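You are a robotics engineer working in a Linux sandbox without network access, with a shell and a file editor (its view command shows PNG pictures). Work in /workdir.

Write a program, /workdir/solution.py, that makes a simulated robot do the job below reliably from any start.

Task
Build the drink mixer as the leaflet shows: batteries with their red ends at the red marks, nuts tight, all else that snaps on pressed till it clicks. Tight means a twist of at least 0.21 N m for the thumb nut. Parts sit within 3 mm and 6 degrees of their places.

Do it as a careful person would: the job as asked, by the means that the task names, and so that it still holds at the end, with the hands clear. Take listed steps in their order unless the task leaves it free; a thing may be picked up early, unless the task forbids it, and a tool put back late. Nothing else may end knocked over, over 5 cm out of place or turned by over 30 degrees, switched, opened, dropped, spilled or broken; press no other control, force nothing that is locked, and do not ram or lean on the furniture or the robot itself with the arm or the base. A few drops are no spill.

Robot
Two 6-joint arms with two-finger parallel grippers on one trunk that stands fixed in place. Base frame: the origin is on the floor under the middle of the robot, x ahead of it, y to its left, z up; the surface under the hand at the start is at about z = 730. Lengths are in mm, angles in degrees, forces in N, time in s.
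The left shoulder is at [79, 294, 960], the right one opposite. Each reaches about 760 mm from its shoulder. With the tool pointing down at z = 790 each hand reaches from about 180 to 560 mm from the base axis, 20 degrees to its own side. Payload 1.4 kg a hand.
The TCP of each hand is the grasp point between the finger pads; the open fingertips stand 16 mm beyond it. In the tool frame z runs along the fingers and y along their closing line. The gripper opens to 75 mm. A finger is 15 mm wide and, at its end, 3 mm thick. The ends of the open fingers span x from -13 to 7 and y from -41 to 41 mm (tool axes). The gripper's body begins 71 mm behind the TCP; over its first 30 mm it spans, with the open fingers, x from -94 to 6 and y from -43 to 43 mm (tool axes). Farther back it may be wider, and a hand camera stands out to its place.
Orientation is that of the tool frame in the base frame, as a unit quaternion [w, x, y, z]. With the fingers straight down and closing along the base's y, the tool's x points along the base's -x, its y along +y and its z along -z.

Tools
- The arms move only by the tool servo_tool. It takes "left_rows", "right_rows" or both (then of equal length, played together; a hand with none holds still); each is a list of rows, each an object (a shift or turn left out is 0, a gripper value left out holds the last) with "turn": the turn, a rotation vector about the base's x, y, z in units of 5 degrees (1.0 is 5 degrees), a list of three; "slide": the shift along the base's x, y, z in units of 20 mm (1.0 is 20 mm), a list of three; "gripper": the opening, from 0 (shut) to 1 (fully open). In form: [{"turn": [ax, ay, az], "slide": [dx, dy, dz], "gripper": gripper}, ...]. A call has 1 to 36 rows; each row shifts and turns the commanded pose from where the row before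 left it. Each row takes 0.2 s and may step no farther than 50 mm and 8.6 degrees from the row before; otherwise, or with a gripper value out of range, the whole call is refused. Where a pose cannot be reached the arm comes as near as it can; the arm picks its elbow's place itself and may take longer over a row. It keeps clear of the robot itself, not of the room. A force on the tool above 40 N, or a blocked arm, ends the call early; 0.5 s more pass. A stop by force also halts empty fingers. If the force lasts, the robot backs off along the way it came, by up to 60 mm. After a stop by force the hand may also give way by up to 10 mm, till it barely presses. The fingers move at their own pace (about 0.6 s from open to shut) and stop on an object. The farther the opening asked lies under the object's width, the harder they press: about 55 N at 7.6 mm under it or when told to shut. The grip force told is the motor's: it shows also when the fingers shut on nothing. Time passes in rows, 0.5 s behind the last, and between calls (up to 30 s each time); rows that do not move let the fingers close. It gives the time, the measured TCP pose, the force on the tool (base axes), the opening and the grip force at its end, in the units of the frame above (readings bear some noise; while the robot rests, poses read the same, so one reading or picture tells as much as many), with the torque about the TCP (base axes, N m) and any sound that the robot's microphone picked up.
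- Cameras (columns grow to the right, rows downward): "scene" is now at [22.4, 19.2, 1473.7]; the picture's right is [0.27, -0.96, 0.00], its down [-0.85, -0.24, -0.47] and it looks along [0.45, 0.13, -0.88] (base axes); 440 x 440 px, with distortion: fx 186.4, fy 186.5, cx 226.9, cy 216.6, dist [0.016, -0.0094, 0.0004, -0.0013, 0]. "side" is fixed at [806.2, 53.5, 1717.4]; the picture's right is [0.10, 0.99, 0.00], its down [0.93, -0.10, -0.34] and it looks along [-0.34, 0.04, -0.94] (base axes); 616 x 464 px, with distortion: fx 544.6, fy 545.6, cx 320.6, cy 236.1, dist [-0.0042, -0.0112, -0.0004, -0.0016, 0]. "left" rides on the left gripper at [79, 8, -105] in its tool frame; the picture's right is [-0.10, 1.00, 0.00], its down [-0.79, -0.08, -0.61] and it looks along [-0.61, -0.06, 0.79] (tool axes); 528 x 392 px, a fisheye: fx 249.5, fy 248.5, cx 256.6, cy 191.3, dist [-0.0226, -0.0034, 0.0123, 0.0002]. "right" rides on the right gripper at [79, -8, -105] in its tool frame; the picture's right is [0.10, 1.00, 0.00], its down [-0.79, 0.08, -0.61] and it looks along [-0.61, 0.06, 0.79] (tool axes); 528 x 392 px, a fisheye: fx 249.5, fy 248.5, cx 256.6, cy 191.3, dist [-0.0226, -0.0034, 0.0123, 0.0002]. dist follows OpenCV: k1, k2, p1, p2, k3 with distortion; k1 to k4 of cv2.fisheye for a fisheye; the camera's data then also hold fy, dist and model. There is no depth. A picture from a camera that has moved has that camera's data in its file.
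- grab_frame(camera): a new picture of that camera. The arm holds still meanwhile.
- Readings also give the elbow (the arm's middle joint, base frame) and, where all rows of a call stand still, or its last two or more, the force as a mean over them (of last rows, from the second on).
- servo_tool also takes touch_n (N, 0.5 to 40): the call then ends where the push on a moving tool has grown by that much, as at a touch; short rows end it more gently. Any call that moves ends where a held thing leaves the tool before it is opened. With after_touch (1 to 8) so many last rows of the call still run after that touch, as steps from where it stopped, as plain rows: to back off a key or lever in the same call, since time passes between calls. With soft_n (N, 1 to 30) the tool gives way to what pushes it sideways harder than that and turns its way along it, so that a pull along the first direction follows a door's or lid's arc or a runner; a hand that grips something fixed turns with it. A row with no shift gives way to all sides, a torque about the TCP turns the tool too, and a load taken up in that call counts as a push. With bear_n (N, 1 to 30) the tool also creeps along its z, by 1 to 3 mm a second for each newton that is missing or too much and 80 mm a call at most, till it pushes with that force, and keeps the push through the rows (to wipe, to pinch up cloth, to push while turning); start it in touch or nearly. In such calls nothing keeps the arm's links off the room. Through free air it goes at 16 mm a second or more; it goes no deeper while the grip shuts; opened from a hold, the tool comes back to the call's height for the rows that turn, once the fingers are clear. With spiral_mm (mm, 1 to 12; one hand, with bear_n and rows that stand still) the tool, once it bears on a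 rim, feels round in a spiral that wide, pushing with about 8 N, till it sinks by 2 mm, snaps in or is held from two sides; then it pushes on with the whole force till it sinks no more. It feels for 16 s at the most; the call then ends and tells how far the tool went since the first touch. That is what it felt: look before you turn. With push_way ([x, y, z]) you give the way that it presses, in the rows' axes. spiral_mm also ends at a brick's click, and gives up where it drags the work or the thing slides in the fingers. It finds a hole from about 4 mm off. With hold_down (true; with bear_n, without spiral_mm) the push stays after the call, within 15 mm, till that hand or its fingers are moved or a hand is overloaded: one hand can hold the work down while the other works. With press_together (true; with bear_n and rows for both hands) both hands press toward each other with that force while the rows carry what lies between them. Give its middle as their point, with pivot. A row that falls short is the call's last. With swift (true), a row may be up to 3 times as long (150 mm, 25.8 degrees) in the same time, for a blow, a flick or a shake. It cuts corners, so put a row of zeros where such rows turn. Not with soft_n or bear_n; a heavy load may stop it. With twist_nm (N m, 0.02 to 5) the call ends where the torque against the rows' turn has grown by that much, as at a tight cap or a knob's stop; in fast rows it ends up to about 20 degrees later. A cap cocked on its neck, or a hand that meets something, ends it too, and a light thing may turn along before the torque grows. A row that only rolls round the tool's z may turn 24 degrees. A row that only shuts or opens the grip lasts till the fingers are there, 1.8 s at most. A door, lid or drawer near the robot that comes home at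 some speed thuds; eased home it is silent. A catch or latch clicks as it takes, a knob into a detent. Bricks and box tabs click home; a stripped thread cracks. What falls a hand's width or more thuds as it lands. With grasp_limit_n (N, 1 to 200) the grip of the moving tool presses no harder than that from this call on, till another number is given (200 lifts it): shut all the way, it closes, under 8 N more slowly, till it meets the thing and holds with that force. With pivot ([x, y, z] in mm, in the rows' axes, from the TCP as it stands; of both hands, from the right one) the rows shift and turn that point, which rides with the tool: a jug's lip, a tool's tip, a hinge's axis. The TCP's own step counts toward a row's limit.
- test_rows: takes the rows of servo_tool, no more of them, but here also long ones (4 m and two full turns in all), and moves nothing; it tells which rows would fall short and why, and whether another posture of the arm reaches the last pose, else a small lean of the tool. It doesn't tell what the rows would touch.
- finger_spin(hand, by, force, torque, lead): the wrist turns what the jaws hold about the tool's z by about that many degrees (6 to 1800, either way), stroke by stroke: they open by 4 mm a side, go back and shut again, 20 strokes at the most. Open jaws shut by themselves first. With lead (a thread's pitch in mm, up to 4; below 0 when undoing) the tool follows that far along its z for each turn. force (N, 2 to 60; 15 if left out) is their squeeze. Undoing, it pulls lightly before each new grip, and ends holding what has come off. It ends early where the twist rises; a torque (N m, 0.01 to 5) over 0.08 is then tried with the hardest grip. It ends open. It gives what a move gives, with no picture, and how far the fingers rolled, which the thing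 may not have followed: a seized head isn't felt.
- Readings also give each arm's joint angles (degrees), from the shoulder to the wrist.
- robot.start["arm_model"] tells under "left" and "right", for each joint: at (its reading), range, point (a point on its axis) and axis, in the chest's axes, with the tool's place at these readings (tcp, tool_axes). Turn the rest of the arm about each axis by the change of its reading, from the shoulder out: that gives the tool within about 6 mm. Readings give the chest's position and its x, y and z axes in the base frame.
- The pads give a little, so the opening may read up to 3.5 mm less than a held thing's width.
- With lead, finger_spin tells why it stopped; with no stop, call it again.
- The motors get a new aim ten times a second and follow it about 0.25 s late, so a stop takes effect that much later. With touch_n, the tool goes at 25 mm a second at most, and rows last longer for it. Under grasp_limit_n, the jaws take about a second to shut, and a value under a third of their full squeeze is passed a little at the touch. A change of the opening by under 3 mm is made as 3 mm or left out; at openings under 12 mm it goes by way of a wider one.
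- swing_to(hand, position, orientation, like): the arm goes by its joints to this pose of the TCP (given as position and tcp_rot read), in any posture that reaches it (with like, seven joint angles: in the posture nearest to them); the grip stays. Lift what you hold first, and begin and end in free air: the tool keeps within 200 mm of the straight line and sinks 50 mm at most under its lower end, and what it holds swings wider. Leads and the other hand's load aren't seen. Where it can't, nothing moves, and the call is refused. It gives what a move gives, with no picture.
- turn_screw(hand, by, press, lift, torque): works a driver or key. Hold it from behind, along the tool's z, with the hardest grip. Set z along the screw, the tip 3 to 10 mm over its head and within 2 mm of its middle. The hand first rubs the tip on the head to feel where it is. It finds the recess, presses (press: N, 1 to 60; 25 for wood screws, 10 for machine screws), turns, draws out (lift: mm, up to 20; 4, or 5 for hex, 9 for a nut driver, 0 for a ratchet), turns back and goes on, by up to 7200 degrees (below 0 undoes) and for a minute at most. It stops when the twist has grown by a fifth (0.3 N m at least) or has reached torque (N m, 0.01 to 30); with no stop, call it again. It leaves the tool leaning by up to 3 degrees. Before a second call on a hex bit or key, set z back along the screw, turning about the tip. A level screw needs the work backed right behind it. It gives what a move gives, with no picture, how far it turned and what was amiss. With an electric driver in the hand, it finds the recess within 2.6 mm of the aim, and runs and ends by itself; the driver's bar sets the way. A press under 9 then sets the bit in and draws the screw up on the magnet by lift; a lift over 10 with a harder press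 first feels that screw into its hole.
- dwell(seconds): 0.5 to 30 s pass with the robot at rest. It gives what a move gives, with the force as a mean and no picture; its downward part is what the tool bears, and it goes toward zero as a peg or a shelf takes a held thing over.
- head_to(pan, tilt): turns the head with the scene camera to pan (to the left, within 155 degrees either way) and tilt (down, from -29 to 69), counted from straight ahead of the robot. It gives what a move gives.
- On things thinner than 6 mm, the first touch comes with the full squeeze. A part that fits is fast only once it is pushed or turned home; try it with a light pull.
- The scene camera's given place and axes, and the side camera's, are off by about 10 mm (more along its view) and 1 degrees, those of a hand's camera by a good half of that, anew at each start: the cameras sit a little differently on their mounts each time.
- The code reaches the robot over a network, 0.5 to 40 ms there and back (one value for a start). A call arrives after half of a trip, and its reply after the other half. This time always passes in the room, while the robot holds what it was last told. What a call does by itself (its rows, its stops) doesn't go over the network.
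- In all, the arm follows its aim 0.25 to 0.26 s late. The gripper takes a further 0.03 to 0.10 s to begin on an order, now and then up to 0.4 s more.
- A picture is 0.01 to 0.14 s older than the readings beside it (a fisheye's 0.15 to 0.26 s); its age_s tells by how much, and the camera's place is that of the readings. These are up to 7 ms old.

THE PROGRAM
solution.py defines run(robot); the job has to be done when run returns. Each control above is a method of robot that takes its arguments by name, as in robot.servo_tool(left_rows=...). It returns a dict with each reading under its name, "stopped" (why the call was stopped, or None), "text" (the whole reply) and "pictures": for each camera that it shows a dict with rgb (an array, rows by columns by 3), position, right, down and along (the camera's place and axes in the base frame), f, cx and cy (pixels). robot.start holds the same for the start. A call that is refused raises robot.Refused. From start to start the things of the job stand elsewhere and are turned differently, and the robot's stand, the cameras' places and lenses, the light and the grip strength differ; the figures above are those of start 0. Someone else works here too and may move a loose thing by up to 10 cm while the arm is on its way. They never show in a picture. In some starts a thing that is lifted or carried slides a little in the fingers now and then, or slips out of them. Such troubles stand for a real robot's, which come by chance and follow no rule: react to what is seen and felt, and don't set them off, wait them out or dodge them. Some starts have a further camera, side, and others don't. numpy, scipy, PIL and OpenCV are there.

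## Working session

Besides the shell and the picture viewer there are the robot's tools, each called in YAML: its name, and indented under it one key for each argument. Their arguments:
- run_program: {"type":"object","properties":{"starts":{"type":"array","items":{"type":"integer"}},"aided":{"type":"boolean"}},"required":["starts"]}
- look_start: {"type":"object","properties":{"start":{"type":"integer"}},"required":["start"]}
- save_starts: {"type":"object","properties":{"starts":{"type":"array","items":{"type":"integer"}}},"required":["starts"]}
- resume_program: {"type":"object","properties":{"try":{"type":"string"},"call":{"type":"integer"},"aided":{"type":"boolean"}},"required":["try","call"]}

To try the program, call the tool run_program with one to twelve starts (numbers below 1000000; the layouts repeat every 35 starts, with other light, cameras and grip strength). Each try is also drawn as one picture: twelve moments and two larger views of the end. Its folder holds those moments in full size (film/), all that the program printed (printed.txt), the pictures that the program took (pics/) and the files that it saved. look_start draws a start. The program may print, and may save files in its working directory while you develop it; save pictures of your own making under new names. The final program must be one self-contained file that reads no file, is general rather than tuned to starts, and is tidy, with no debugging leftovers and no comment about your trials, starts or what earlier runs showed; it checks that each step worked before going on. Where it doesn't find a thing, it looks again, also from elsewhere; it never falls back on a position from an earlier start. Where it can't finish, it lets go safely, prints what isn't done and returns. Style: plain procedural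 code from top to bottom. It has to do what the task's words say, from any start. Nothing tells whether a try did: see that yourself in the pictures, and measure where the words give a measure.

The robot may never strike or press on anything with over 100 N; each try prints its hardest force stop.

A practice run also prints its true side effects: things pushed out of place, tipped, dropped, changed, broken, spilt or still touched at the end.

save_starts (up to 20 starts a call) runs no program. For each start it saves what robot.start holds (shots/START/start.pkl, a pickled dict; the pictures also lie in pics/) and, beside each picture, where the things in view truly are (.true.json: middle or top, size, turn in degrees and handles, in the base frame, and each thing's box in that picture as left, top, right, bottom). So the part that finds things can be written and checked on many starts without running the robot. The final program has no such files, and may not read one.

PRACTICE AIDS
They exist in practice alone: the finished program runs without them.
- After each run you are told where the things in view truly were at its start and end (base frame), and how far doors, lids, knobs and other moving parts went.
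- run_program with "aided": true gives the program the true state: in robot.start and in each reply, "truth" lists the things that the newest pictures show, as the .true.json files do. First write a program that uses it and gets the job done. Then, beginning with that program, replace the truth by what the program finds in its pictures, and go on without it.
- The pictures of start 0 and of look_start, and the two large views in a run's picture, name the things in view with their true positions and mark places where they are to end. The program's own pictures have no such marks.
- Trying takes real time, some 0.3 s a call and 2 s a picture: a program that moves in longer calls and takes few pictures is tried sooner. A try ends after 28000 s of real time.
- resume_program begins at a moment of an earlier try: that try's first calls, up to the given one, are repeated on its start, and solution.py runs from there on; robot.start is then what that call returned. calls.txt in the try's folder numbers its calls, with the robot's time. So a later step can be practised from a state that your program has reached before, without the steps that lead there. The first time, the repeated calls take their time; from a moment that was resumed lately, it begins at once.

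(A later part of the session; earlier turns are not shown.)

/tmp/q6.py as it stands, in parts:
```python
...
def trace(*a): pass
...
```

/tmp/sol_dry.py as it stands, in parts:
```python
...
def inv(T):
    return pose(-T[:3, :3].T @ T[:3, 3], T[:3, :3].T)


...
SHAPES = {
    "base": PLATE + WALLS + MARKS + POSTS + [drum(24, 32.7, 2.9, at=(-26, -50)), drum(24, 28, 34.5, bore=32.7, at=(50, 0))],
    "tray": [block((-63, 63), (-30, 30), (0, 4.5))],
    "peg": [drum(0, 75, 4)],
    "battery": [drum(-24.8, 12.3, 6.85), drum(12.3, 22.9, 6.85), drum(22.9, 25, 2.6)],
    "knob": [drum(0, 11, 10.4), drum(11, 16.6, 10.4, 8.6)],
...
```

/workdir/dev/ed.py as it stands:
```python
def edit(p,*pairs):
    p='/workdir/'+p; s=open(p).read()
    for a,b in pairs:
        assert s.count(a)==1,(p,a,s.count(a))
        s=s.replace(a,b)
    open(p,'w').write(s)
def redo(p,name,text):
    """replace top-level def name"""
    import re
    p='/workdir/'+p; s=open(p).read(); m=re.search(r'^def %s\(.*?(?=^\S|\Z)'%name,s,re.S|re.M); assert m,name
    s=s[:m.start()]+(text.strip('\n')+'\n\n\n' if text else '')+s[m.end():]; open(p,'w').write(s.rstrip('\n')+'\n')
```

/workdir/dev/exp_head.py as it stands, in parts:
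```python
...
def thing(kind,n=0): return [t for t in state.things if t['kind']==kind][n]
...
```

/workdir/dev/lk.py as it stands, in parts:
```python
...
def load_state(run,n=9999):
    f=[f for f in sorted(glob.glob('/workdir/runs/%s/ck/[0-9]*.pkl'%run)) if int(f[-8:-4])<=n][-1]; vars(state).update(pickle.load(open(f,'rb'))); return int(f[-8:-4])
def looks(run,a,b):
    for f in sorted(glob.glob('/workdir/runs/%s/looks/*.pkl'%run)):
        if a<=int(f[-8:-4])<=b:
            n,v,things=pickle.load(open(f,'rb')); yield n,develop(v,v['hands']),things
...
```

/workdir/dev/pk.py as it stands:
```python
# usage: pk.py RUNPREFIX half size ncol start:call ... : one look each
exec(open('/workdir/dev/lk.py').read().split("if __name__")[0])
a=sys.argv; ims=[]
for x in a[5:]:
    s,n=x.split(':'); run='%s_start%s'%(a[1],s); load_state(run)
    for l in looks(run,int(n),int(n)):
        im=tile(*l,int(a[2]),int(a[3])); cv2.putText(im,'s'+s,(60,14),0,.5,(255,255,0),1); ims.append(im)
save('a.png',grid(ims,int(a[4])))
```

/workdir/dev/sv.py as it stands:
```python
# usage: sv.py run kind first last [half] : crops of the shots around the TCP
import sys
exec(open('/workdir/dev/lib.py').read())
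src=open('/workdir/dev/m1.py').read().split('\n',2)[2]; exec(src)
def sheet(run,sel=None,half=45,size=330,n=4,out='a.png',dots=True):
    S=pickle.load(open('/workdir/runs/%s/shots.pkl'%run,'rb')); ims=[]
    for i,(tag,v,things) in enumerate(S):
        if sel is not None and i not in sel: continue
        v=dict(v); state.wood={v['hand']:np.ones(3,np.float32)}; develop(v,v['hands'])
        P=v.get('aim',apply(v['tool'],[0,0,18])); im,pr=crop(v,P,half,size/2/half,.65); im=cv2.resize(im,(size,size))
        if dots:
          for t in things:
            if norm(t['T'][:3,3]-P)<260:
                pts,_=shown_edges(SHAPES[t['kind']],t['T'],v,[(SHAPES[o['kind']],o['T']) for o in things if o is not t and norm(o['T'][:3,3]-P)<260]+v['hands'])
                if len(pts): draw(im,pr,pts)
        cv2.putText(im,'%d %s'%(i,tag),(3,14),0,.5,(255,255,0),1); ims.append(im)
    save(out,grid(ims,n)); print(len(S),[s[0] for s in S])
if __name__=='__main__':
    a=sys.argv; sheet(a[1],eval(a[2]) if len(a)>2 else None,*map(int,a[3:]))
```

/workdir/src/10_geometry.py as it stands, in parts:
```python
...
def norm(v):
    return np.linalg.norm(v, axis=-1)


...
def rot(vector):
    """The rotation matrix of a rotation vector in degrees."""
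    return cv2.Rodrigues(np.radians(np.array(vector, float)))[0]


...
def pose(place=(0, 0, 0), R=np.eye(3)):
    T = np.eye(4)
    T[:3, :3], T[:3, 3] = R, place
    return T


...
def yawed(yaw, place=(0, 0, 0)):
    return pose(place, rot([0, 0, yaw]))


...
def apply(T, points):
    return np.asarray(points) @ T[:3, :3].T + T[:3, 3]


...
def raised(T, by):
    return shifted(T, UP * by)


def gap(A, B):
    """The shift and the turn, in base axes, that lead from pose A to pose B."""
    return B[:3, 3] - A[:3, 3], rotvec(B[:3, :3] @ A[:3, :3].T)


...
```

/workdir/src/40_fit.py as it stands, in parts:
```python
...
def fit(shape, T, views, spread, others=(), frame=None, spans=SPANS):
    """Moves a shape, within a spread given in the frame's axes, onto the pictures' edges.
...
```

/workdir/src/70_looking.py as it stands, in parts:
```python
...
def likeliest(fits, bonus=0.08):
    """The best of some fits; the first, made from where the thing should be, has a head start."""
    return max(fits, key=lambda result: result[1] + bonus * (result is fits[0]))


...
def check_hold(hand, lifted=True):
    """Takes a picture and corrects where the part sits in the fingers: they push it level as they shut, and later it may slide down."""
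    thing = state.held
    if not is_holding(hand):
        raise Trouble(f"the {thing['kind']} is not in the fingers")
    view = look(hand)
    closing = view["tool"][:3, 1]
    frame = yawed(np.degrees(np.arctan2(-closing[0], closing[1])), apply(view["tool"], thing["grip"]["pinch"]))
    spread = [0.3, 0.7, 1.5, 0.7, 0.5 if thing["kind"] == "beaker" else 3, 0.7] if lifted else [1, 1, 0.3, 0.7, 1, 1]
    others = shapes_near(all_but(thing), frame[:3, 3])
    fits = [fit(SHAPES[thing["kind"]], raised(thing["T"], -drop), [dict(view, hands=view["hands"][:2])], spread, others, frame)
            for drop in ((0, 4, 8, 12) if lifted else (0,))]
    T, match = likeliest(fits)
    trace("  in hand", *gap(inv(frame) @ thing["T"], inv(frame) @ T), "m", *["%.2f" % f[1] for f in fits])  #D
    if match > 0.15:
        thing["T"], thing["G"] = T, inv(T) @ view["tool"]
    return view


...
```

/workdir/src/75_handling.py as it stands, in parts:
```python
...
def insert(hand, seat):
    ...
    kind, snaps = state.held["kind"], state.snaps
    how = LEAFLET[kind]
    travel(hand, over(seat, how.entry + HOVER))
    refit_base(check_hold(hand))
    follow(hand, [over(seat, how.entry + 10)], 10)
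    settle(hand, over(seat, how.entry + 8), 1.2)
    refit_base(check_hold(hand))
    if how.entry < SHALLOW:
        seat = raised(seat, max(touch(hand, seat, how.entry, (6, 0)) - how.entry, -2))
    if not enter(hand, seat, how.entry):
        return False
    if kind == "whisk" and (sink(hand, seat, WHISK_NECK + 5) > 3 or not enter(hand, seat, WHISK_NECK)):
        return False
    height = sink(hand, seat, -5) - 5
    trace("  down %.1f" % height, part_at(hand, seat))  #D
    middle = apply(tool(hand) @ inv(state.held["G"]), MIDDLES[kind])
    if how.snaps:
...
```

```bash
cd /workdir && awk '/JOB dish/{p=1} p' runs/045_start326/trace.txt | cut -c1-140 | head -130
```

```text
514 JOB dish [654.2 320.9] [50.  0.] ('left', 7) tilt 48 0 60 merit 43
518   fit dish [-2.6 -0.5  0.6] [-0. -0. -0.] m 0.48 c 0.69 v 1
522   fit dish [-0.9  0.1  0.9] [-0.  -0.2 -0. ] m 0.45 c 0.41 v 2
531   fit dish [0.1 0.  0.1] [-0.  -0.2 -0. ] m 0.40 c 0.18 v 3
533   shut dish [-1.2 -0.2 -0.6] [-0.1 -0.   0.1] w 2.0
534   in hand [-0.4 -0.2  0.5] [ 0.7 -0.5  0.2] m 0.42
536   in hand [-0.1 -0.1 -0. ] [ 0.2 -0.2  0.1] m 0.41 0.10 0.19 0.20
540   in hand [-0.5  0.1 -1.3] [0.2 1.9 0.3] m 0.46 0.23 0.15 0.21
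540   base [0.9 1.9 0. ] [ 0.1 -0.1 -0. ] m 0.49
545   in hand [-0.3 -0.   0.3] [-0.1  0.8  0.2] m 0.47 0.10 0.21 0.19
545   base [-0.4 -1.2 -0.2] [-0.  -0.3 -0. ] m 0.44
556   touch (6, 0) 0.9 [7.7 9.1 4.8] [ 0.8 -0.6 -0.2] F[-2.2  2.8  1.3]
568   touch (0, 0) -3.3 [1.8 1.  0.7] [ 0.3 -0.2 -0.2] F[-1.1  0.5  1. ]
568   down 0.7 [1.8 1.  0.7] [ 0.3 -0.2 -0.2] F[-1.1  0.5  1. ]
572   base [ 0.  -0.1  0.4] [ 0.   0.1 -0.1] m 0.52
572   SITS dish [1.7 0.2 1. ] [ 0.2 -0.2 -0. ] m 0.44 0.35 c 0.13
572 CK 843s cpu 137s
572 JOB beaker [574.4 196.7] [50.  0.] ('left', 6) tilt 20 15 0 merit 50
577   fit beaker [-1.2  0.2 -0.1] [ 0.1 -0.1  0. ] m 0.48 c 0.89 v 1
580   fit beaker [ 0.4  0.2 -1.5] [ 0.   0.1 -0.1] m 0.27 c 0.90 v 2
588   fit beaker [-0.8 -0.2  1.6] [-0.1  0.1 -0. ] m 0.44 c 0.77 v 3
590   shut beaker [-0.9  0.6 -0.3] [ 0.1  0.1 -0.1] w 57.6
591   in hand [ 0.1  0.  -0. ] [ 0.1 -0.3 -0. ] m 0.38
593   in hand [ 0.6 -0.2  0.1] [-0.1 -0.4 -0. ] m 0.50 0.49 0.37 0.09
597   in hand [-0.4  0.3  0.8] [0.2 0.4 0. ] m 0.53 0.41 0.22 0.16
597   base [ 0.5 -1.4 -1.7] [-0.2  0.1 -0.1] m 0.41
599   in hand [-0.1  0.1 -0.4] [0.1 0.2 0. ] m 0.55 0.48 0.35 0.19
599   base [-0.5  0.2  0. ] [0.2 0.1 0. ] m 0.44
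612   touch (6, 0) -5.8 [ 5.9 -0.4  1.7] [-0.1  0.  -0.1] F[-1.9  1.2  1.7]
624   touch (0, 0) -3.6 [0.  1.4 3.9] [ 0.3 -0.1  0.1] F[ 4.3 -2.1  3.6]
638   touch (-2.3, 0) -3.7 [-1.4  1.1  3.8] [ 0.3 -0.3  0.1] F[ 2.3 -1.6  1.6]
650   touch (2.3, 0) -0.8 [4.7 1.4 6.8] [ 0.5 -0.5 -0.1] F[ 1.2 -0.6  4.4]
668   touch (-1.2, 2) -3.8 [-0.3  2.6  3.7] [ 0.2 -0.3  0.2] F[-0.2 -0.7  1.4]
679   touch (-1.2, -2) -3.8 [-0.4 -1.8  3.8] [ 0.3 -0.3 -0.2] F[ 3.4 -2.9  3.8]
694   touch (1.2, 2) -4.2 [1.7 3.  3.3] [ 0.3 -0.4  0.1] F[ 1.4 -1.   4.3]
706   touch (1.2, -2) 0.1 [ 2.5 -1.4  7.6] [ 0.3 -0.3 -0. ] F[ 2.2 -1.2  2.8]
722   touch (0, 0) -4.4 [0.9 1.2 3.1] [ 0.2 -0.2  0.1] F[-4.5  3.3  1.5]
734   touch (-4.5, 0) -0.3 [-2.1  1.9  7.3] [ 0.4 -0.6  0.1] F[ 3.4 -1.6  1.9]
749   touch (4.5, 0) -3.9 [5.5 0.7 3.7] [ 0.4 -0.5  0.2] F[ 2.8 -1.1  5.6]
763   touch (0, 3.8) -0.3 [1.4 5.  7.2] [ 0.4 -0.4  0.1] F[ 4.7 -3.   3.7]
772   touch (0, -3.8) 3.8 [-0.3 -4.5 11.3] [ 0.   0.1 -0. ] F[-1.7  2.7  0.3]
781   touch (-3.5, 2) 3.2 [-1.7  3.4 10.8] [ 0.4 -0.4 -0.1] F[0.  0.  1.8]
791   touch (-3.5, -2) 3.2 [-3.4 -1.8 10.7] [ 0.3 -0.1  0.3] F[-0.5  0.1  3. ]
802   touch (3.5, 2) -2.9 [3.9 1.8 4.6] [ 0. -0.  0.] F[ 2.1 -0.7  4.6]
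818   touch (3.5, -2) -2.6 [ 4.6 -1.   5. ] [ 0.2 -0.2  0.2] F[ 4.4 -3.   3.9]
830   touch (-2.3, 4) 3.1 [-0.7  5.9 10.6] [ 0.4 -0.5  0.1] F[ 1.5 -0.6  3. ]
842   touch (2.3, -4) 2.7 [ 3.6 -3.1 10.2] [ 0.3 -0.3 -0. ] F[ 1.2 -1.6  2.6]
852   touch (2.3, 4) 2.7 [ 3.7  5.6 10.3] [ 0.3 -0.4 -0.1] F[ 4.2 -3.2  2.8]
865   touch (-2.3, -4) 3.1 [-0.7 -3.7 10.7] [ 0.3 -0.4 -0.3] F[-1.6 -0.6  1. ]
869   in hand [-0.2  0.3 -0.6] [ 0.5  0.1 -0. ] m 0.21 0.20 0.13 0.17
869   base [0.5 0.1 0.3] [-0.1 -0.1 -0.1] m 0.42
872   in hand [-0.2  0.3 -1.6] [ 0.2  0.1 -0. ] m 0.24 0.25 0.14 0.15
872   base [-0.2  0.  -0.2] [0.1 0.  0.1] m 0.40
881   touch (6, 0) -6.5 [ 6.6 -0.1  1.1] [ 0.1 -0.2  0. ] F[ 2.9 -1.8  1.6]
892   touch (0, 0) -0.1 [0.2 1.2 7.5] [ 0.4 -0.4  0.1] F[ 1.3 -1.3  2.2]
902   touch (-2.3, 0) -0.3 [0.6 1.5 7.3] [ 0.4 -0.9 -0.1] F[-1.1 -0.4  1.2]
913   touch (2.3, 0) -1.5 [4.6 1.3 6.1] [ 0.5 -0.6  0.1] F[-0.3  0.4  2.4]
926   touch (-1.2, 2) 0.4 [-0.8  2.8  7.9] [ 0.3 -0.3  0.2] F[-2.7  2.1  0.9]
940   touch (-1.2, -2) 0.5 [ 1.  -0.9  8.1] [ 0.5 -0.6 -0.2] F[ 3.9 -3.6  2.5]
952   touch (1.2, 2) -4.1 [2.1 2.8 3.4] [ 0.1 -0.2 -0.1] F[ 0.1 -0.4  0.7]
964   touch (1.2, -2) -2.7 [ 2.7 -0.5  4.9] [ 0.5 -0.3 -0. ] F[-0.8  0.6  0.5]
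978   touch (0, 0) -4.0 [1.2 1.4 3.6] [ 0.3 -0.5  0.1] F[-1.4  1.4 -1.1]
991   touch (-4.5, 0) -1.7 [-4.1  1.6  5.8] [ 0.4 -0.2  0.3] F[0.1 1.1 0.8]
1002   touch (4.5, 0) -6.3 [5.8 0.9 1.2] [ 0.1 -0.2 -0. ] F[-2.1  1.1 -0.6]
1006   down 0.4 [6.2 1.1 0.4] [ 0.3 -0.4 -0.1] F[-1.9  1.5  2.6]
1016   centred [-0.7 -0.2  3.7] [-0.1  0.2  0.3] F[-3.9  3.5  3.5]
1019   base [-0.1 -0.5  0. ] [ 0.  -0.  -0.1] m 0.42
1019   SITS beaker [3.7 1.1 1. ] [0.6 0.  0. ] m 0.21 0.22 c 0.71
1019   centre [ 0.9 -3.6  0. ]
1036   base [-0.3  0.   0.2] [ 0.3 -0.   0.2] m 0.38
1036   SITS beaker [3.9 0.7 0.7] [0.4 0.4 0. ] m 0.23 0.23 c 0.77
1036   centre [ 0.6 -4.3  0. ]
1055   base [0.4 0.3 0.6] [-0.1 -0.   0.1] m 0.36
1055   SITS beaker [1.  1.2 0. ] [ 1.   0.6 -0. ] m 0.17 0.18 c 0.58
1055   centre [ 0.6 -1.4  0. ]
1056   base [0.  0.1 0. ] [ 0. -0. -0.] m 0.37
1056   SITS beaker [0.7 1.1 0.2] [0.6 0.5 0. ] m 0.15 0.18 c 0.58
1056 CK 1235s cpu 160s
1056 JOB beaker [466.1 -20.3] [50.  0.] ('right', 5) tilt 10 165 165 merit 57
1064   fit beaker [1.9 1.6 0.5] [-0.  -0.  -0.1] m 0.25 c 0.72 v 1
1069   fit beaker [-0.5 -2.8  3. ] [ 0.  -0.   0.1] m 0.23 c 0.66 v 2
1077   fit beaker [-1.2 -4.6  4.6] [0.1 0.4 1.5] m 0.19 c -0.08 v 3
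1082   shut beaker [ 0.  -0.2  2.2] [0.1 0.1 0.1] w 57.8
1083   in hand [1.1 1.2 0.2] [ 0.6 -0.6  0. ] m 0.25
1087   in hand [0.2 0.8 1.2] [ 0.1 -0.1  0. ] m 0.18 0.12 0.05 0.09
1090   in hand [ 0.2  0.2 -0.1] [ 0.1 -0.1  0. ] m 0.21 0.21 0.09 0.09
1090   base [-0.7  0.7  1.5] [-0.2  0.2 -0.2] m 0.52
1093   in hand [ 0.1  0.2 -0.1] [ 0.1 -0.1  0. ] m 0.27 0.27 0.12 0.13
1093   base [-0.2 -0.3  0.2] [-0.2 -0.1  0. ] m 0.52
1102   touch (6, 0) 0.8 [-6.2  1.6  8.3] [ 0.2  0.2 -0. ] F[3.3 2.  6.6]
1118   touch (0, 0) -1.5 [0.6 0.6 6. ] [ 0.3  0.1 -0.1] F[ 2.5 -0.4  3.4]
1129   touch (-2.3, 0) -2.1 [ 2.9 -0.5  5.4] [ 0.1 -0.  -0.1] F[ 0.3 -0.3  1.9]
1140   touch (2.3, 0) -1.4 [-1.6 -0.   6.1] [ 0.1 -0.1 -0.2] F[-2.8 -2.4  1.9]
1155   touch (-1.2, 2) -0.8 [ 1.3 -0.5  6.7] [ 0.3 -0.1  0. ] F[-2.7 -1.4 -1.1]
1167   touch (-1.2, -2) -2.6 [3.2 1.4 4.9] [ 0.  -0.2 -0.1] F[3.5 1.  6.6]
1182   touch (1.2, 2) -1.1 [-1.5  0.1  6.4] [ 0.5 -0.  -0. ] F[-1.2 -1.1  1.7]
1194   touch (1.2, -2) -1.1 [0.4 1.8 6.4] [ 0.1 -0.  -0.1] F[-2.5 -2.3  0.6]
1207   touch (0, 0) -2.6 [0.5 0.4 4.9] [ 0.2  0.  -0.1] F[1.9 0.5 2.8]
1221   touch (-4.5, 0) -3.0 [4.9 0.4 4.5] [ 0.4  0.  -0. ] F[1.7 0.7 2.7]
1234   touch (4.5, 0) -0.9 [-5.   0.8  6.6] [0.2 0.2 0. ] F[4.5 1.7 4.4]
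1248   touch (0, 3.8) -1.7 [-1.2 -1.3  5.9] [ 0.7  0.3 -0.1] F[0.9 0.7 1.8]
1261   touch (0, -3.8) -1.9 [0.9 4.1 5.6] [ 0.2  0.2 -0.2] F[2.5 1.7 5.2]
1274   touch (-3.5, 2) -1.3 [ 1.9 -2.4  6.2] [ 0.5  0.2 -0.1] F[-1.9 -1.1  0.7]
1286   touch (-3.5, -2) -3.5 [4.8 1.1 4. ] [ 0.2  0.  -0.1] F[0.6 0.6 5.7]
1296   touch (3.5, 2) -1.1 [-3.7  0.2  6.4] [ 0.7  0.2 -0.2] F[-2.  -2.2  1.1]
1308   touch (3.5, -2) -1.5 [-1.5  2.6  6. ] [ 0.2  0.  -0. ] F[1.1 0.8 2.9]
1322   touch (-2.3, 4) -1.2 [-0.4 -2.7  6.4] [0.5 0.4 0. ] F[-0.2 -0.5 -1.1]
1334   touch (2.3, -4) -0.9 [0.2 5.2 6.6] [ 0.3 -0.1 -0.1] F[1.7 0.5 5.3]
1347   touch (2.3, 4) -1.0 [-4.5 -1.2  6.5] [0.7 0.2 0.3] F[2.9 0.  3.4]
1357   touch (-2.3, -4) -1.1 [3.8 4.4 6.4] [ 0.2  0.1 -0.1] F[-4.5 -2.8  1.5]
1362   in hand [ 0.3 -1.1 -1.2] [-0.5 -0.2 -0. ] m 0.26 0.22 0.11 0.11
1362   base [ 0.5  0.5 -0.5] [-0.1  0.1  0.1] m 0.53
1366   in hand [-0.1  0.1 -0.1] [0.1 0.1 0. ] m 0.22 0.20 0.08 0.10
1366   base [-0.4 -0.4 -0.4] [ 0.1  0.1 -0.1] m 0.50
1374   touch (6, 0) -0.1 [-6.3  1.7  7.4] [0.4 0.2 0. ] F[1.2 1.2 3.9]
1386   touch (0, 0) -1.3 [-0.1  0.7  6.2] [ 0.3  0.2 -0.1] F[1.7 1.3 1.6]
1399   touch (-2.3, 0) -2.0 [2.5 0.7 5.5] [ 0.3  0.1 -0. ] F[-0.2  1.1  0.9]
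1416   touch (2.3, 0) -1.8 [-1.5  0.   5.7] [0.1 0.  0. ] F[-0.4 -1.8  2.6]
1426   touch (-1.2, 2) -2.5 [ 1.9 -1.2  5.1] [ 0.4 -0.  -0.1] F[ 2.5 -0.1  2.6]
1438   touch (-1.2, -2) -1.4 [1.2 2.7 6.1] [0.3 0.3 0.1] F[5.  3.1 4.1]
1451   touch (1.2, 2) -1.5 [-2.1 -0.5  6. ] [ 0.4  0.1 -0.1] F[-7.8 -6.4  2.8]
1463   touch (1.2, -2) -1.4 [-0.1  2.1  6.1] [0.1 0.  0. ] F[5.8 3.2 4.1]
1478   touch (0, 0) -1.3 [-1.2  0.7  6.2] [ 0.4  0.2 -0. ] F[ 0.1 -0.5  0.7]
1497   touch (-4.5, 0) -2.9 [ 4.5 -1.2  4.6] [0.2 0.1 0. ] F[0.5 0.2 2.3]
1507   touch (4.5, 0) -0.1 [-5.2  2.   7.4] [ 0.4  0.2 -0.1] F[4.8 2.9 5.8]
1524   touch (0, 3.8) -1.5 [-0.7 -1.6  6. ] [ 0.4  0.1 -0.1] F[2.  0.1 2.6]
1537   touch (0, -3.8) -2.8 [3.4 1.6 4.7] [ 0.  -0.1 -0.2] F[-3.1 -2.5  2.3]
1551   touch (-3.5, 2) -2.6 [ 2.  -1.9  5. ] [0.3 0.2 0.2] F[ 0.1 -0.4  1. ]
1563   touch (-3.5, -2) -3.1 [3.9 0.8 4.4] [ 0.   0.1 -0.1] F[-1.1 -0.2  3.5]
1576   touch (3.5, 2) -0.6 [-3.8 -1.1  6.9] [0.1 0.  0.1] F[2.  1.1 2.8]
```

```bash
cd /workdir && grep -n -B14 -A2 "TROUBLE" runs/045_start321/trace.txt | cut -c1-170
```

```text
69-243   base [-0.3  0.9  0.5] [ 0.  -0.1  0.1] m 0.49
70-243   SITS battery [-0.1 -0.2  0.1] [-0.   0.3  0.4] m 0.47 0.47 c 1.03
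71-243 CK 606s cpu 113s
72-243 JOB battery [357. -86.] [-86.  42.] ('right', 16) tilt 10 0 0 merit 37
73-250   fit battery [ 0.5 -0.5  0.1] [-0.1 -0.   0.4] m 0.52 c 1.04 v 1
74-254   fit battery [0.1 0.2 0.5] [ 0.   0.  -0.3] m 0.49 c 0.95 v 2
75-256   fit battery [0.1 0.2 0.2] [ 0.1  0.  -0.2] m 0.45 c 0.71 v 3
76-257   shut battery [ 0.2  0.  -0.7] [0.  0.1 0.3] w 12.8
77-258   in hand [-1.1  0.1 -0.1] [-0.   0.  -0.1] m 0.46
78-260   in hand [-0.   0.1 -0.1] [-0.   0.3 -0. ] m 0.57 0.56 0.20 0.26
79-265   in hand [0. 0. 0.] [ 0.  -0.1 -0. ] m 0.58 0.57 0.18 0.25
80-265   base [7.9 3.2 1.1] [-0.3 -0.   0.1] m 0.57
81-268    ! stopped in row 3 (right hand): the force on the tool passed its limit at 40 N (the readings are from after the stop); the commanded pose is now the measured o
82-268   held back [5.6 4.1 5.9] [ 0.7 -1.  -0.3] [9.4, 5.8, -1.7]
83:268 TROUBLE the hand is held back @ fit_next mount <genexpr> insert settle
84-271    ! stopped in row 4 (right hand): the force on the tool passed its limit at 40 N (the readings are from after the stop); the commanded pose is now the measured o
85:271 TROUBLE stopped on the way @ free_the_hands set_down travel
86-273   in hand [ 0.  -0.   0.2] [0.  2.7 0. ] m 0.60 0.59 0.11 0.28
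87-285   fit battery [-0.6  0.6  0.5] [ 0.1 -0.  -0.5] m 0.46 c 1.04 v 1
```

```bash
cd /workdir && python3 dev/pk.py 045 130 380 4 326:599 326:869 326:1019 326:1036 326:1055 326:1064 326:1077 326:1093; grep -h "touch (6, 0)" -B12 runs/04[2-5]_*/trace.txt | awk '/JOB/{k=$3} /touch \(6, 0\)/{print k,$5}' | head -0; python3 - <<'E'
import glob,re,collections
d=collections.defaultdict(list)
for f in sorted(glob.glob('/workdir/runs/04[2-5]_*/trace.txt')):
    k=None
    L=open(f).read().split('\n')
    for i,l in enumerate(L):
        w=l.split()
        if len(w)>2 and w[1]=='JOB': k=w[2]
        if 'touch (6, 0)' in l:
            nx=[x.split(')')[1].split()[0] for x in L[i+1:i+2] if 'touch' in x]
            d[k].append((float(w[4]),nx[0] if nx else None))
for k in d: print(k,sorted(d[k],key=lambda x:x[0])[:14], len(d[k]))
E
```

```text
cover [(-1.4, '-2.4'), (-0.9, '-4.0'), (-0.9, '-3.0'), (-0.7, '1.6'), (-0.6, '-2.5'), (-0.5, '-2.9'), (-0.4, '-3.0'), (-0.4, '-3.1'), (-0.3, '-3.3'), (-0.1, '0.6'), (-0.0, '-3.2'), (-0.0, '-3.2'), (0.1, '-3.6'), (0.2, '-0.6')] 27
dish [(-0.6, '-2.7'), (-0.2, '-3.6'), (-0.2, '-3.0'), (-0.2, '-2.9'), (0.1, '-2.6'), (0.1, '-3.0'), (0.1, '-2.3'), (0.2, '3.2'), (0.2, '-2.4'), (0.3, '-3.4'), (0.4, '1.6'), (0.5, '1.1'), (0.6, '3.1'), (0.6, '-2.5')] 27
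nut [(-2.1, '-2.4'), (-1.7, '0.0'), (-1.1, '-4.9'), (-0.6, '-4.6'), (-0.6, '-5.2'), (-0.5, '-1.2'), (-0.3, '-1.0'), (-0.1, '-4.0'), (-0.1, '-4.8'), (-0.1, '-3.8'), (-0.0, '-3.9'), (0.1, '-0.2'), (0.1, '-4.2'), (0.2, '-4.7')] 51
knob [(0.8, '-1.5'), (0.9, '-1.1'), (1.0, '-8.2'), (1.0, '0.1'), (1.0, '-6.4'), (1.1, '-7.6'), (1.3, '-7.9'), (1.5, '-8.2'), (1.7, '-7.9'), (2.1, '-2.4'), (2.1, '-1.2'), (2.5, '-1.8'), (2.7, '0.2'), (2.8, '-0.4')] 18
beaker [(-6.5, '-0.1'), (-5.8, '-3.6'), (-5.2, '-3.3'), (-2.5, '4.1'), (-2.2, '-2.4'), (-1.2, '-6.5'), (-0.4, '-7.0'), (-0.2, '-6.9'), (-0.2, '-6.9'), (-0.1, '-1.3'), (0.1, '-6.4'), (0.3, '-7.3'), (0.6, '-6.9'), (0.8, '-1.5')] 23
```

View /workdir/v/a.png

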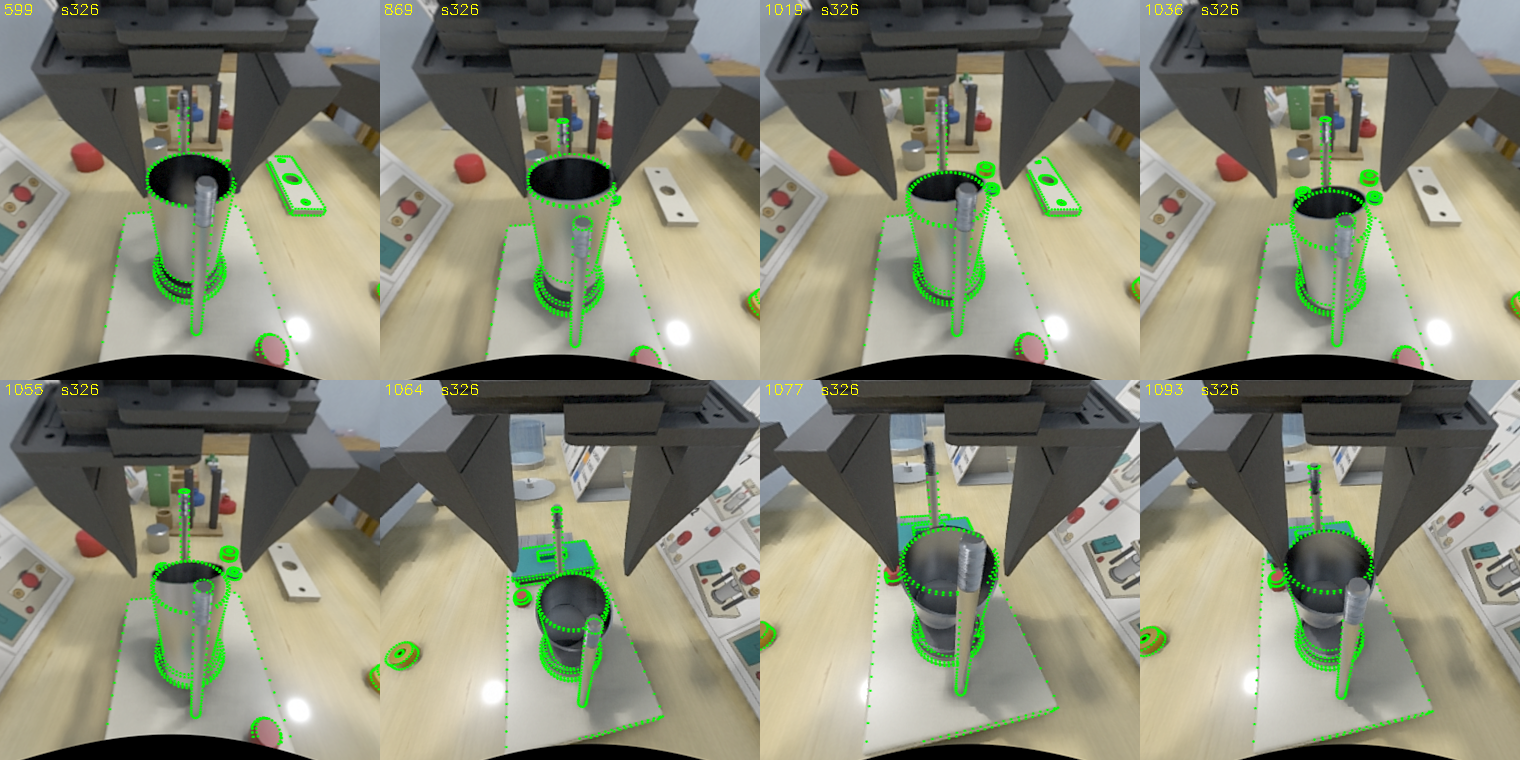

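```bash
cd /workdir && cat dev/lk.py | head -40; grep -n "^def fit" -A45 src/40_fit.py | head -80; grep -n "^def leeway" -A8 src/*.py; sed -n 1,64p src/65_holds.py
```

```text
# usage: lk.py RUN first last [half size ncol] : crops of the looks between these call numbers
exec(open('/workdir/dev/sv.py').read().split("def sheet")[0])
def load_state(run,n=9999):
    f=[f for f in sorted(glob.glob('/workdir/runs/%s/ck/[0-9]*.pkl'%run)) if int(f[-8:-4])<=n][-1]; vars(state).update(pickle.load(open(f,'rb'))); return int(f[-8:-4])
def looks(run,a,b):
    for f in sorted(glob.glob('/workdir/runs/%s/looks/*.pkl'%run)):
        if a<=int(f[-8:-4])<=b:
            n,v,things=pickle.load(open(f,'rb')); yield n,develop(v,v['hands']),things
def tile(n,v,things,half=45,size=330,dots=True):
    P=apply(v['tool'],[0,0,18]); im,pr=crop(v,P,half,size/2/half,.65); im=cv2.resize(im,(size,size))
    for t in things:
        if dots and norm(t['T'][:3,3]-P)<260:
            pts,_=shown_edges(SHAPES[t['kind']],t['T'],v,[(SHAPES[o['kind']],o['T']) for o in things if o is not t and norm(o['T'][:3,3]-P)<260]+v['hands'][:2])
            if len(pts): draw(im,pr,pts)
    cv2.putText(im,str(n),(3,14),0,.5,(255,255,0),1); return im
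trace=print
if __name__=='__main__':
    a=sys.argv; run=a[1]; load_state(run); x=list(map(int,a[4:]))+[45,330,4][len(a)-4:]
    save('a.png',grid([tile(*l,x[0],x[1]) for l in looks(run,int(a[2]),int(a[3]))][:16],x[2]))
64:def fit(shape, T, views, spread, others=(), frame=None, spans=SPANS):
65-    """Moves a shape, within a spread given in the frame's axes, onto the pictures' edges.
66-    Gives its pose and how well its edges are borne out, from 0 to 1."""
67-    frame = T if frame is None else frame
68-    moved, placed, match = np.zeros(6), T, 0.0
69-    for span in spans:
70-        rows = []
71-        for view in views:
72-            points, ways = shown_edges(shape, placed, view, [*others, *view["hands"]])
73-            if len(points):
74-                offset, clarity, slopes = seek_edges(view, points, ways, span)
75-                slopes = slopes @ frame[:3, :3]
76-                rows.append(np.c_[slopes, np.radians(np.cross(apply(inv(frame), points), slopes)), offset, clarity])
77-        if sum(map(len, rows)) < 8:
78-            return T, 0.0
79-        rows = np.vstack(rows)
80-        J, offset, clarity, step = rows[:, :6], rows[:, 6], rows[:, 7], np.zeros(6)
81-        for scale in (span, span / 2, span / 3, span / 4):
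82-            weight = clarity / (1 + ((offset - J @ step) / scale) ** 2)
83-            step = np.linalg.solve((J.T * weight) @ J + np.diag(np.power(spread, -2.0)), J.T @ (weight * offset) - moved / np.square(spread))
84-        moved = moved + step
85-        placed = frame @ step_pose(moved) @ inv(frame) @ T
86-        match = np.mean(clarity * np.exp(-((offset - J @ step) / 0.8) ** 2))
87-    return placed, match
src/42_find.py:172:def leeway(kind):
src/42_find.py-173-    """How far, in mm and degrees, a part that stands about may be from a first guess."""
src/42_find.py-174-    return [3, 3, 1.2, 1, 1, 6] if kind == "battery" else [3, 3, 1, 0.3, 0.3, 4]
src/42_find.py-175-
src/42_find.py-176-
src/42_find.py-177-def guesses(kind, views, known, count):
src/42_find.py-178-    """Likely poses of a part, batch by batch: on the table each way it can rest, then, if it may have been dropped, on the base."""
src/42_find.py-179-    for rest in RESTS[kind]:
src/42_find.py-180-        poses = likely_places(kind, rest, views, AREA, count)
# ---------------------------------------------------------------- ways to hold and to seat the parts

ANY_TURN = range(0, 360, 15)
TILTS = (-40, -30, -20, -10, 0, 10, 20, 28, 35, 42, 48, 52)


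def hold(point, width, depth, tilt, heading=0, frame=np.eye(3), seats=True, past=9):
    """A way to hold a part: the tool's pose in the part's frame. The fingers reach so deep below the point or, from the side, so far past it."""
    R = pointing(0, tilt)
    outline = np.array([(6, 0, -60), (6, 0, 16), (-7, 0, 16), (-19, 0, 0), (-38, 0, -22)]) @ R.T
    level = outline[:, 2].min() + depth
    cuts = [a + (b - a) * (level - a[2]) / (b[2] - a[2]) for a, b in zip(outline, outline[1:]) if (a[2] - level) * (b[2] - level) < 0]
    pinch = (cuts[0] + cuts[-1]) / 2 @ R if tilt < 60 else np.array([-1.5, 0, 16 - past])
    R = frame @ pointing(heading, tilt)
    return {"G": pose(point - R @ pinch, R), "pinch": pinch, "width": width, "tilt": abs(tilt), "seats": seats}


HOLDS = {
    "base": [hold((-86, y, 37), 58, 7, tilt, heading) for y in (-30, 0, 30) for tilt in TILTS[3:] for heading in (90, -90)],
    "battery": [hold((0, 0, -0.3), 13.7, 4, tilt, heading, LYING.T) for heading in (0, 180) for tilt in (-42, -32, -22, -10, 0, 10, 22, 32, 42, 48, 52)]
               + [hold((0, 0, 0), 49, 4, tilt, heading, LYING.T, False) for heading in (90, -90) for tilt in TILTS],
    "knob": [hold((0, 0, 8), 20.8, 5, tilt) for tilt in TILTS] + [hold((0, 0, 10), 20.8, 3.5, 55), hold((7, 0, 8), 20.8, 5, -38, seats=False)],
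    "cover": [hold((0, 0, 14), width, 5, tilt, heading) for width, heading in ((11.2, 90), (42, 0)) for tilt in TILTS],
    "dish": [hold((0, y, 9), 2, 3.5, tilt) for y in (-29.2, 29.2) for tilt in (*TILTS[3:], 54)],
    "beaker": [hold((0, 0, 84), 58, 5, tilt) for tilt in (*TILTS, 57, 63, 69, 75, 80)],
    "sleeve": [hold((0, 0, z), 17.4, 12, tilt) for z in (75, 95) for tilt in (*TILTS[3:], 57, 63, 69, 75, 81)]
              + [hold((0, 0, 85), 17.4, 12, tilt, seats=False, past=4.5) for tilt in (63, 72, 81)],
    "bridge": [hold((x, 0, 7), 43.6, 5, tilt) for x in (-30, 0, 30) for tilt in TILTS]
              + [hold((x, 0, 9), 56.5, 3.5, tilt, 90, seats=False) for x in (-39.5, 39.5) for tilt in TILTS[4:]],
    "ring": [hold((0, 0, 4.8), 21.2, 3.3, tilt) for tilt in TILTS],
    "nut": [hold((0, 0, 8), 27.2, 5, tilt) for tilt in TILTS] + [hold((7, 0, 8), 27.2, 5, -38, seats=False)],
    "whisk": [hold((0, 0, 106), 28.6, 4, tilt) for tilt in (*TILTS, 57, 63, 69, 75)]
             + [hold((-7.5, 0, 100.7), 20, 4, 0, heading, LYING.T, False) for heading in (90, -90)],
    "motor": [hold((0, 0, 28), 39.2, 8, tilt) for tilt in TILTS] + [hold((0, 0, 34), 39.2, 5, tilt) for tilt in (57, 62)],
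    "cap": [hold((0, 0, 20), 47.8, 8, tilt) for tilt in TILTS] + [hold((0, 0, 24), 47.8, 5, 57), hold((-3, 0, 26), 47.8, 3.5, 61)],
}
TURNS = {"base": (0,), "battery": (0,), "cover": (0, 180), "bridge": (0, 180)}
PICK_LIFT = {"sleeve": 90, "motor": 50, "cap": 50}
HOVER = 22
ROOM_TO_OPEN = 14


def fitting(places, entry, steepest=75, snaps=False, spare=8, R=np.eye(3)):
    """How a part goes on: its seats on the base, how far above them it meets its guide, the most the
    fingers may tilt, whether it snaps, and how much wider the fingers may open there."""
    return SimpleNamespace(seats=[pose(place, R) for place in places], entry=entry, steepest=steepest, snaps=snaps, spare=spare)


LEAFLET = {
    "battery": fitting([(-86, y, 31) for y in SLOTS], 16.5, 32, True, 3.5, LYING),
    "knob": fitting([(-26, -50, 24.5)], 8.5, 35, True),
    "cover": fitting([(-86, 0, 38)], 5, 35, True, 10),
    "dish": fitting([(50, 0, 24)], 4),
    "beaker": fitting([(50, 0, 29)], 7.5, spare=13),
    "sleeve": fitting([(-4, 0, 24), (104, 0, 24)], 146, 48),
    "bridge": fitting([(50, 0, 138)], 32),
    "ring": fitting([(-4, 0, 150), (104, 0, 150)], 20),
    "nut": fitting([(-4, 0, 166), (104, 0, 166)], 4),
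    "whisk": fitting([(50, 0, 50)], 100, 52),
    "motor": fitting([(50, 0, 150)], 12, 28, True),
    "cap": fitting([(50, 0, 162)], 28, 28, True),
}
```

```bash
cd /workdir && head -12 dev/sv.py | cut -c1-200; cat > dev/bt.py <<'E'
# beaker tilt multi-start on in-hand looks
exec(open('/workdir/dev/lk.py').read().split("if __name__")[0])
import re
for run in sys.argv[1:]:
    L=open('/workdir/runs/%s/trace.txt'%run).read().split('\n'); k=None; calls=[]
    for l in L:
        w=l.split()
        if len(w)>2 and w[1] in('JOB','MOVE'): k=w[2]
        if k=='beaker' and 'in hand' in l and len(l.split('m ')[1].split())>1: calls.append(int(w[0]))
    load_state(run)
    for c in calls[:7]:
        for n,v,things in looks(run,c,c):
            b=[t for t in things if t['kind']=='beaker'][0]
            closing=v['tool'][:3,1]; frame=yawed(np.degrees(np.arctan2(-closing[0],closing[1])),apply(v['tool'],b['grip']['pinch']))
            others=[(SHAPES[o['kind']],o['T']) for o in things if o is not b and norm(o['T'][:3,3]-frame[:3,3])<260]
            out=[]
            for sw in (0,-18,-9,9,18):
                S=frame@pose(R=rot([0,sw,0]))@inv(frame)@b['T']
                T,m=fit(SHAPES['beaker'],S,[dict(v,hands=v['hands'][:2])],[0.3,0.7,1.5,0.7,0.5 if sw==0 else 3,0.7],others,frame)
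                out.append('%.2f@%5.1f'%(m,gap(inv(frame)@b['T'],inv(frame)@T)[1][1]))
            print(run,c,'tilt',b['grip']['tilt'],*out)
E
python3 dev/bt.py 045_start326 045_start317 045_start318 045_start319 045_start320 045_start321 045_start323 045_start325 045_start343 043_start282 043_start283 043_start291
```

```text
# usage: sv.py run kind first last [half] : crops of the shots around the TCP
import sys
exec(open('/workdir/dev/lib.py').read())
src=open('/workdir/dev/m1.py').read().split('\n',2)[2]; exec(src)
def sheet(run,sel=None,half=45,size=330,n=4,out='a.png',dots=True):
    S=pickle.load(open('/workdir/runs/%s/shots.pkl'%run,'rb')); ims=[]
    for i,(tag,v,things) in enumerate(S):
        if sel is not None and i not in sel: continue
        v=dict(v); state.wood={v['hand']:np.ones(3,np.float32)}; develop(v,v['hands'])
        P=v.get('aim',apply(v['tool'],[0,0,18])); im,pr=crop(v,P,half,size/2/half,.65); im=cv2.resize(im,(size,size))
        if dots:
          for t in things:
045_start326 593 tilt 20 0.51@ -0.1 0.11@-17.4 0.51@ -0.2 0.50@ -0.0 0.09@ 11.9
045_start326 597 tilt 20 0.54@  0.2 0.15@-12.5 0.54@  0.1 0.31@  2.8 0.15@ 18.7
045_start326 599 tilt 20 0.56@  0.1 0.16@-17.5 0.54@ -0.1 0.35@  2.9 0.20@ 13.8
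045_start326 869 tilt 20 0.22@  0.1 0.12@-17.5 0.19@ -7.0 0.54@  7.1 0.19@ 14.6
045_start326 872 tilt 20 0.13@  0.0 0.16@-14.6 0.13@-11.4 0.21@  7.4 0.15@ 12.9
045_start326 1087 tilt 10 0.19@ -0.1 0.23@-18.1 0.25@ -9.5 0.19@  9.2 0.18@ 15.7
045_start326 1090 tilt 10 0.22@ -0.1 0.24@-17.1 0.27@ -9.5 0.20@  7.7 0.18@ 14.9
045_start317 579 tilt 28 0.41@ -0.1 0.12@-15.3 0.31@ -1.0 0.41@  0.0 0.06@ 16.5
045_start317 583 tilt 28 0.50@  0.0 0.10@-18.4 0.50@ -0.0 0.16@  9.1 0.10@ 17.0
045_start317 586 tilt 28 0.16@ -0.1 0.07@-18.4 0.12@ -6.3 0.16@  9.2 0.11@ 16.5
045_start318 294 tilt 20 0.51@ -0.1 0.12@-17.3 0.52@ -0.2 0.49@  0.2 0.11@ 13.8
045_start318 297 tilt 20 0.12@ -0.1 0.09@-16.3 0.13@ -7.5 0.08@  9.7 0.07@ 16.9
045_start318 655 tilt 10 0.36@ -0.0 0.16@-16.1 0.36@ -0.3 0.35@  0.4 0.10@ 14.0
045_start318 658 tilt 10 0.41@ -0.1 0.33@ -2.6 0.40@ -0.4 0.42@  0.6 0.11@ 15.2
045_start318 665 tilt 10 0.16@ -0.1 0.16@-21.1 0.06@ -8.3 0.15@  7.5 0.12@ 11.4
045_start319 885 tilt 69 0.34@ -0.2 0.11@-17.1 0.42@ -4.3 0.21@  6.2 0.14@ 19.2
045_start319 890 tilt 69 0.44@ -0.5 0.09@-15.2 0.52@ -4.1 0.38@  0.2 0.19@ 17.6
045_start319 892 tilt 69 0.22@ -0.0 0.10@-19.2 0.24@ -5.2 0.20@  7.4 0.16@ 16.7
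045_start320 599 tilt 35 0.48@ -0.1 0.11@-17.2 0.49@ -0.2 0.48@  0.2 0.07@ 15.7
045_start320 603 tilt 35 0.07@ -0.3 0.10@-17.0 0.07@ -9.2 0.06@  3.9 0.03@ 16.0
045_start320 716 tilt 20 0.55@ -0.1 0.18@-10.3 0.55@ -0.4 0.54@ -0.0 0.16@  9.6
045_start320 719 tilt 20 0.56@ -0.1 0.24@ -7.7 0.56@ -0.3 0.33@  5.8 0.18@ 16.5
045_start320 725 tilt 20 0.18@ -0.2 0.13@-19.8 0.22@ -4.7 0.19@  9.1 0.23@ 17.3
045_start321 608 tilt 35 0.48@ -0.0 0.12@-17.1 0.25@ -3.4 0.44@  0.1 0.08@ 17.9
045_start321 612 tilt 35 0.08@  0.0 0.14@-18.1 0.11@ -8.4 0.07@ 10.3 0.08@ 18.8
045_start321 942 tilt 0 0.34@ -0.2 0.23@ -5.7 0.29@ -3.4 0.35@  0.0 0.13@ 14.6
045_start321 946 tilt 0 0.42@ -0.1 0.27@ -5.0 0.29@ -3.9 0.23@  9.1 0.19@ 15.1
045_start321 953 tilt 0 0.21@ -0.4 0.20@-21.0 0.22@ -1.7 0.26@  8.8 0.19@ 17.4
045_start323 381 tilt 28 0.43@ -0.1 0.15@-17.6 0.37@ -1.7 0.15@  7.5 0.12@ 17.6
045_start323 386 tilt 28 0.16@ -0.2 0.09@-16.2 0.20@ -8.1 0.13@  7.6 0.11@ 18.4
045_start323 770 tilt 20 0.59@ -0.0 0.17@-16.5 0.38@ -1.6 0.35@  1.7 0.08@ 17.1
045_start323 775 tilt 20 0.60@ -0.0 0.15@-16.4 0.37@ -1.6 0.27@  5.1 0.12@ 19.7
045_start323 779 tilt 20 0.17@  0.0 0.16@-19.4 0.15@ -5.7 0.20@  9.6 0.12@ 16.9
045_start325 723 tilt 20 0.53@ -0.0 0.15@-18.0 0.53@ -0.1 0.53@  0.2 0.10@ 16.4
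045_start325 728 tilt 20 0.52@ -0.0 0.15@-13.8 0.52@ -0.1 0.41@  0.9 0.16@ 17.3
045_start325 734 tilt 20 0.16@ -0.3 0.12@-21.0 0.18@ -5.0 0.15@  8.9 0.14@ 17.2
045_start343 680 tilt 69 0.57@ -0.3 0.09@-19.5 0.31@ -5.3 0.32@  3.6 0.15@ 16.0
045_start343 685 tilt 69 0.67@ -0.2 0.08@-16.5 0.34@ -4.3 0.39@  2.2 0.18@ 15.0
045_start343 688 tilt 69 0.27@ -0.4 0.13@-17.7 0.31@ -5.8 0.20@  8.0 0.21@ 18.0
043_start282 746 tilt 28 0.48@ -0.1 0.12@-20.5 0.40@ -1.0 0.47@  0.0 0.08@ 13.1
043_start282 750 tilt 28 0.55@ -0.0 0.11@-19.5 0.55@ -0.1 0.21@  7.6 0.14@ 15.9
043_start282 760 tilt 28 0.23@ -0.2 0.08@-18.6 0.15@ -4.8 0.12@  8.7 0.08@ 14.3
043_start283 720 tilt 20 0.46@ -0.2 0.09@-19.7 0.35@ -1.2 0.28@  1.6 0.10@ 14.7
043_start283 723 tilt 20 0.56@ -0.1 0.13@-18.4 0.45@ -0.8 0.26@  3.7 0.15@ 18.7
043_start283 726 tilt 20 0.14@ -0.6 0.16@-19.0 0.17@ -4.7 0.17@  8.2 0.20@ 17.7
043_start291 702 tilt 20 0.46@ -0.1 0.08@-18.3 0.31@ -1.0 0.39@  0.8 0.09@ 16.2
043_start291 706 tilt 20 0.54@  0.0 0.12@-18.4 0.55@ -0.0 0.31@  2.2 0.14@ 17.8
043_start291 714 tilt 20 0.18@ -0.1 0.11@-20.0 0.09@ -7.3 0.12@  9.0 0.20@ 16.1
```

```bash
cd /workdir && cat > /tmp/e1.py <<'E'
exec(open('dev/ed.py').read())
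edit('src/75_handling.py',
('''how.entry, (6, 0)) - how.entry, -2))''','''how.entry, (6, 0)) - how.entry, 0 if how.entry > 6 else -2))'''))
edit('src/70_looking.py',
('''    """Takes a picture and corrects where the part sits in the fingers: they push it level as they shut, and later it may slide down."""''',
 '''    """Takes a picture and corrects where the part sits in the fingers: they push it level as they shut; later it may slide down or swing."""'''),
('''    fits = [fit(SHAPES[thing["kind"]], raised(thing["T"], -drop), [dict(view, hands=view["hands"][:2])], spread, others, frame)
            for drop in ((0, 4, 8, 12) if lifted else (0,))]
    T, match = likeliest(fits)
''','''    shape, views = SHAPES[thing["kind"]], [dict(view, hands=view["hands"][:2])]
    fits = [fit(shape, raised(thing["T"], -drop), views, spread, others, frame) for drop in ((0, 4, 8, 12) if lifted else (0,))]
    for swing in (-9, 9) if lifted and thing["kind"] == "beaker" else ():
        T, match = fit(shape, frame @ pose(R=rot([0, swing, 0])) @ inv(frame) @ thing["T"], views, spread[:4] + [3, 0.7], others, frame)
        fits.append((T, match - 0.1))
    T, match = likeliest(fits)
'''))
E
python3 /tmp/e1.py; awk '($1>=258 && $1<=274)' runs/045_start321/servo.txt | cut -c1-200; python3 dev/pk.py 045 200 500 3 321:243 321:265 321:273; ls runs/045_start321/film | head -3
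```

```text
259 r 6 [ 0.1 -0.1 45.1] [ 0. -0. -0.] -> [362.1 -67.9 791.3] [ 35.3  32.4   0.  107.   40.1  99.2 106. ] [ 0.9 -0.1 -0.1] 12.8 364.2
261 r 2 [-4.  -3.  -5.4] [-0.5  0.7  0.1] -> [360.4 -69.4 790.2] [ 35.3  32.3   0.  107.4  40.   99.3 106. ] [0.2 0.4 0. ] 12.8 365.4
262 r 2 [-1.7 -1.5 -1.1] [-0.2  0.1 -0. ] -> [356.7 -72.5 787.1] [ 35.2  32.4   0.  108.1  40.   99.3 105.9] [-1.  -0.1 -0.4] 12.8 366.4
263 r 36 [161.4  59.8  28.7] [ 16.7  -2.5 162.2] -> [520.3 -10.9 821.3] [ 33.2  69.7   0.   30.9  68.3  80.6 -58.6] [-3.8 -2.4 -1.1] 12.8 375.0
264 r 3 [0 0 0] [0 0 0] -> [520.3 -10.8 821.3] [ 33.2  69.7   0.   30.9  68.3  80.6 -58.6] [-3.6 -2.8  0.2] 12.8 376.1
266 r 3 [  5.3   1.8 -16.8] [-0.7 -0.2  0.1] -> [522.2 -10.6 797.1] [ 33.2  73.9   0.   27.9  68.2  81.1 -58.6] [ 0.1  0.7 -0.1] 12.8 377.9
267 r 2 [2.9 2.3 5.4] [ 0.5 -0.9  0.1] -> [516.7 -13.9 793.3] [ 33.3  73.6   0.   29.4  68.5  81.1 -58.7] [-12.3  -7.6  -0.5] 12.8 379.1
268 r 3 [8.2 5.4 9.4] [ 1.2 -2.2 -0. ] -> [519.  -11.4 796. ] [ 33.4  72.5   0.   31.1  66.9  81.2 -59. ] [ 9.4  5.8 -1.7] 12.8 380.1
269 r 3 [-0.1 -0.1 19.3] [-0.  0. -0.] -> [518.9 -15.8 816. ] [ 33.   72.    0.   27.5  71.3  81.1 -59.2] [-23.2 -13.9  -2.5] 12.8 381.5
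270 r 2 [ 0.  -4.3  0.7] [-0.1  0.3 -0.3] -> [514.6 -20.7 800.6] [ 32.8  73.7   0.   27.5  71.6  81.2 -59.1] [-10.4  -6.4  -3.8] 12.8 383.6
271 r 32 [-172.3   46.5   -2.3] [ 3.  -1.7  1.7] -> [522.4 -15.5 812.8] [ 32.8  71.6   0.   29.   69.3  81.  -59.1] [ 5.7  2.7 -0.2] 12.8 385.2
272 r 32 [-180.1   41.3  -14.5] [1.2 0.6 1.8] -> [338.3  19.9 797.8] [ 50.   39.6   0.   92.9  36.6  82.3 -43.2] [0.9 1.  0.3] 12.8 393.3
274 r 5 [  2.6   6.8 -35.2] [ 3.8 -1.5  0.5] -> [342.4  28.9 767.6] [ 50.   41.5   0.   98.   25.1  81.3 -43.5] [-2.7 -3.   0.8] 12.8 394.9
00_0s.png
01_46s.png
02_122s.png
```

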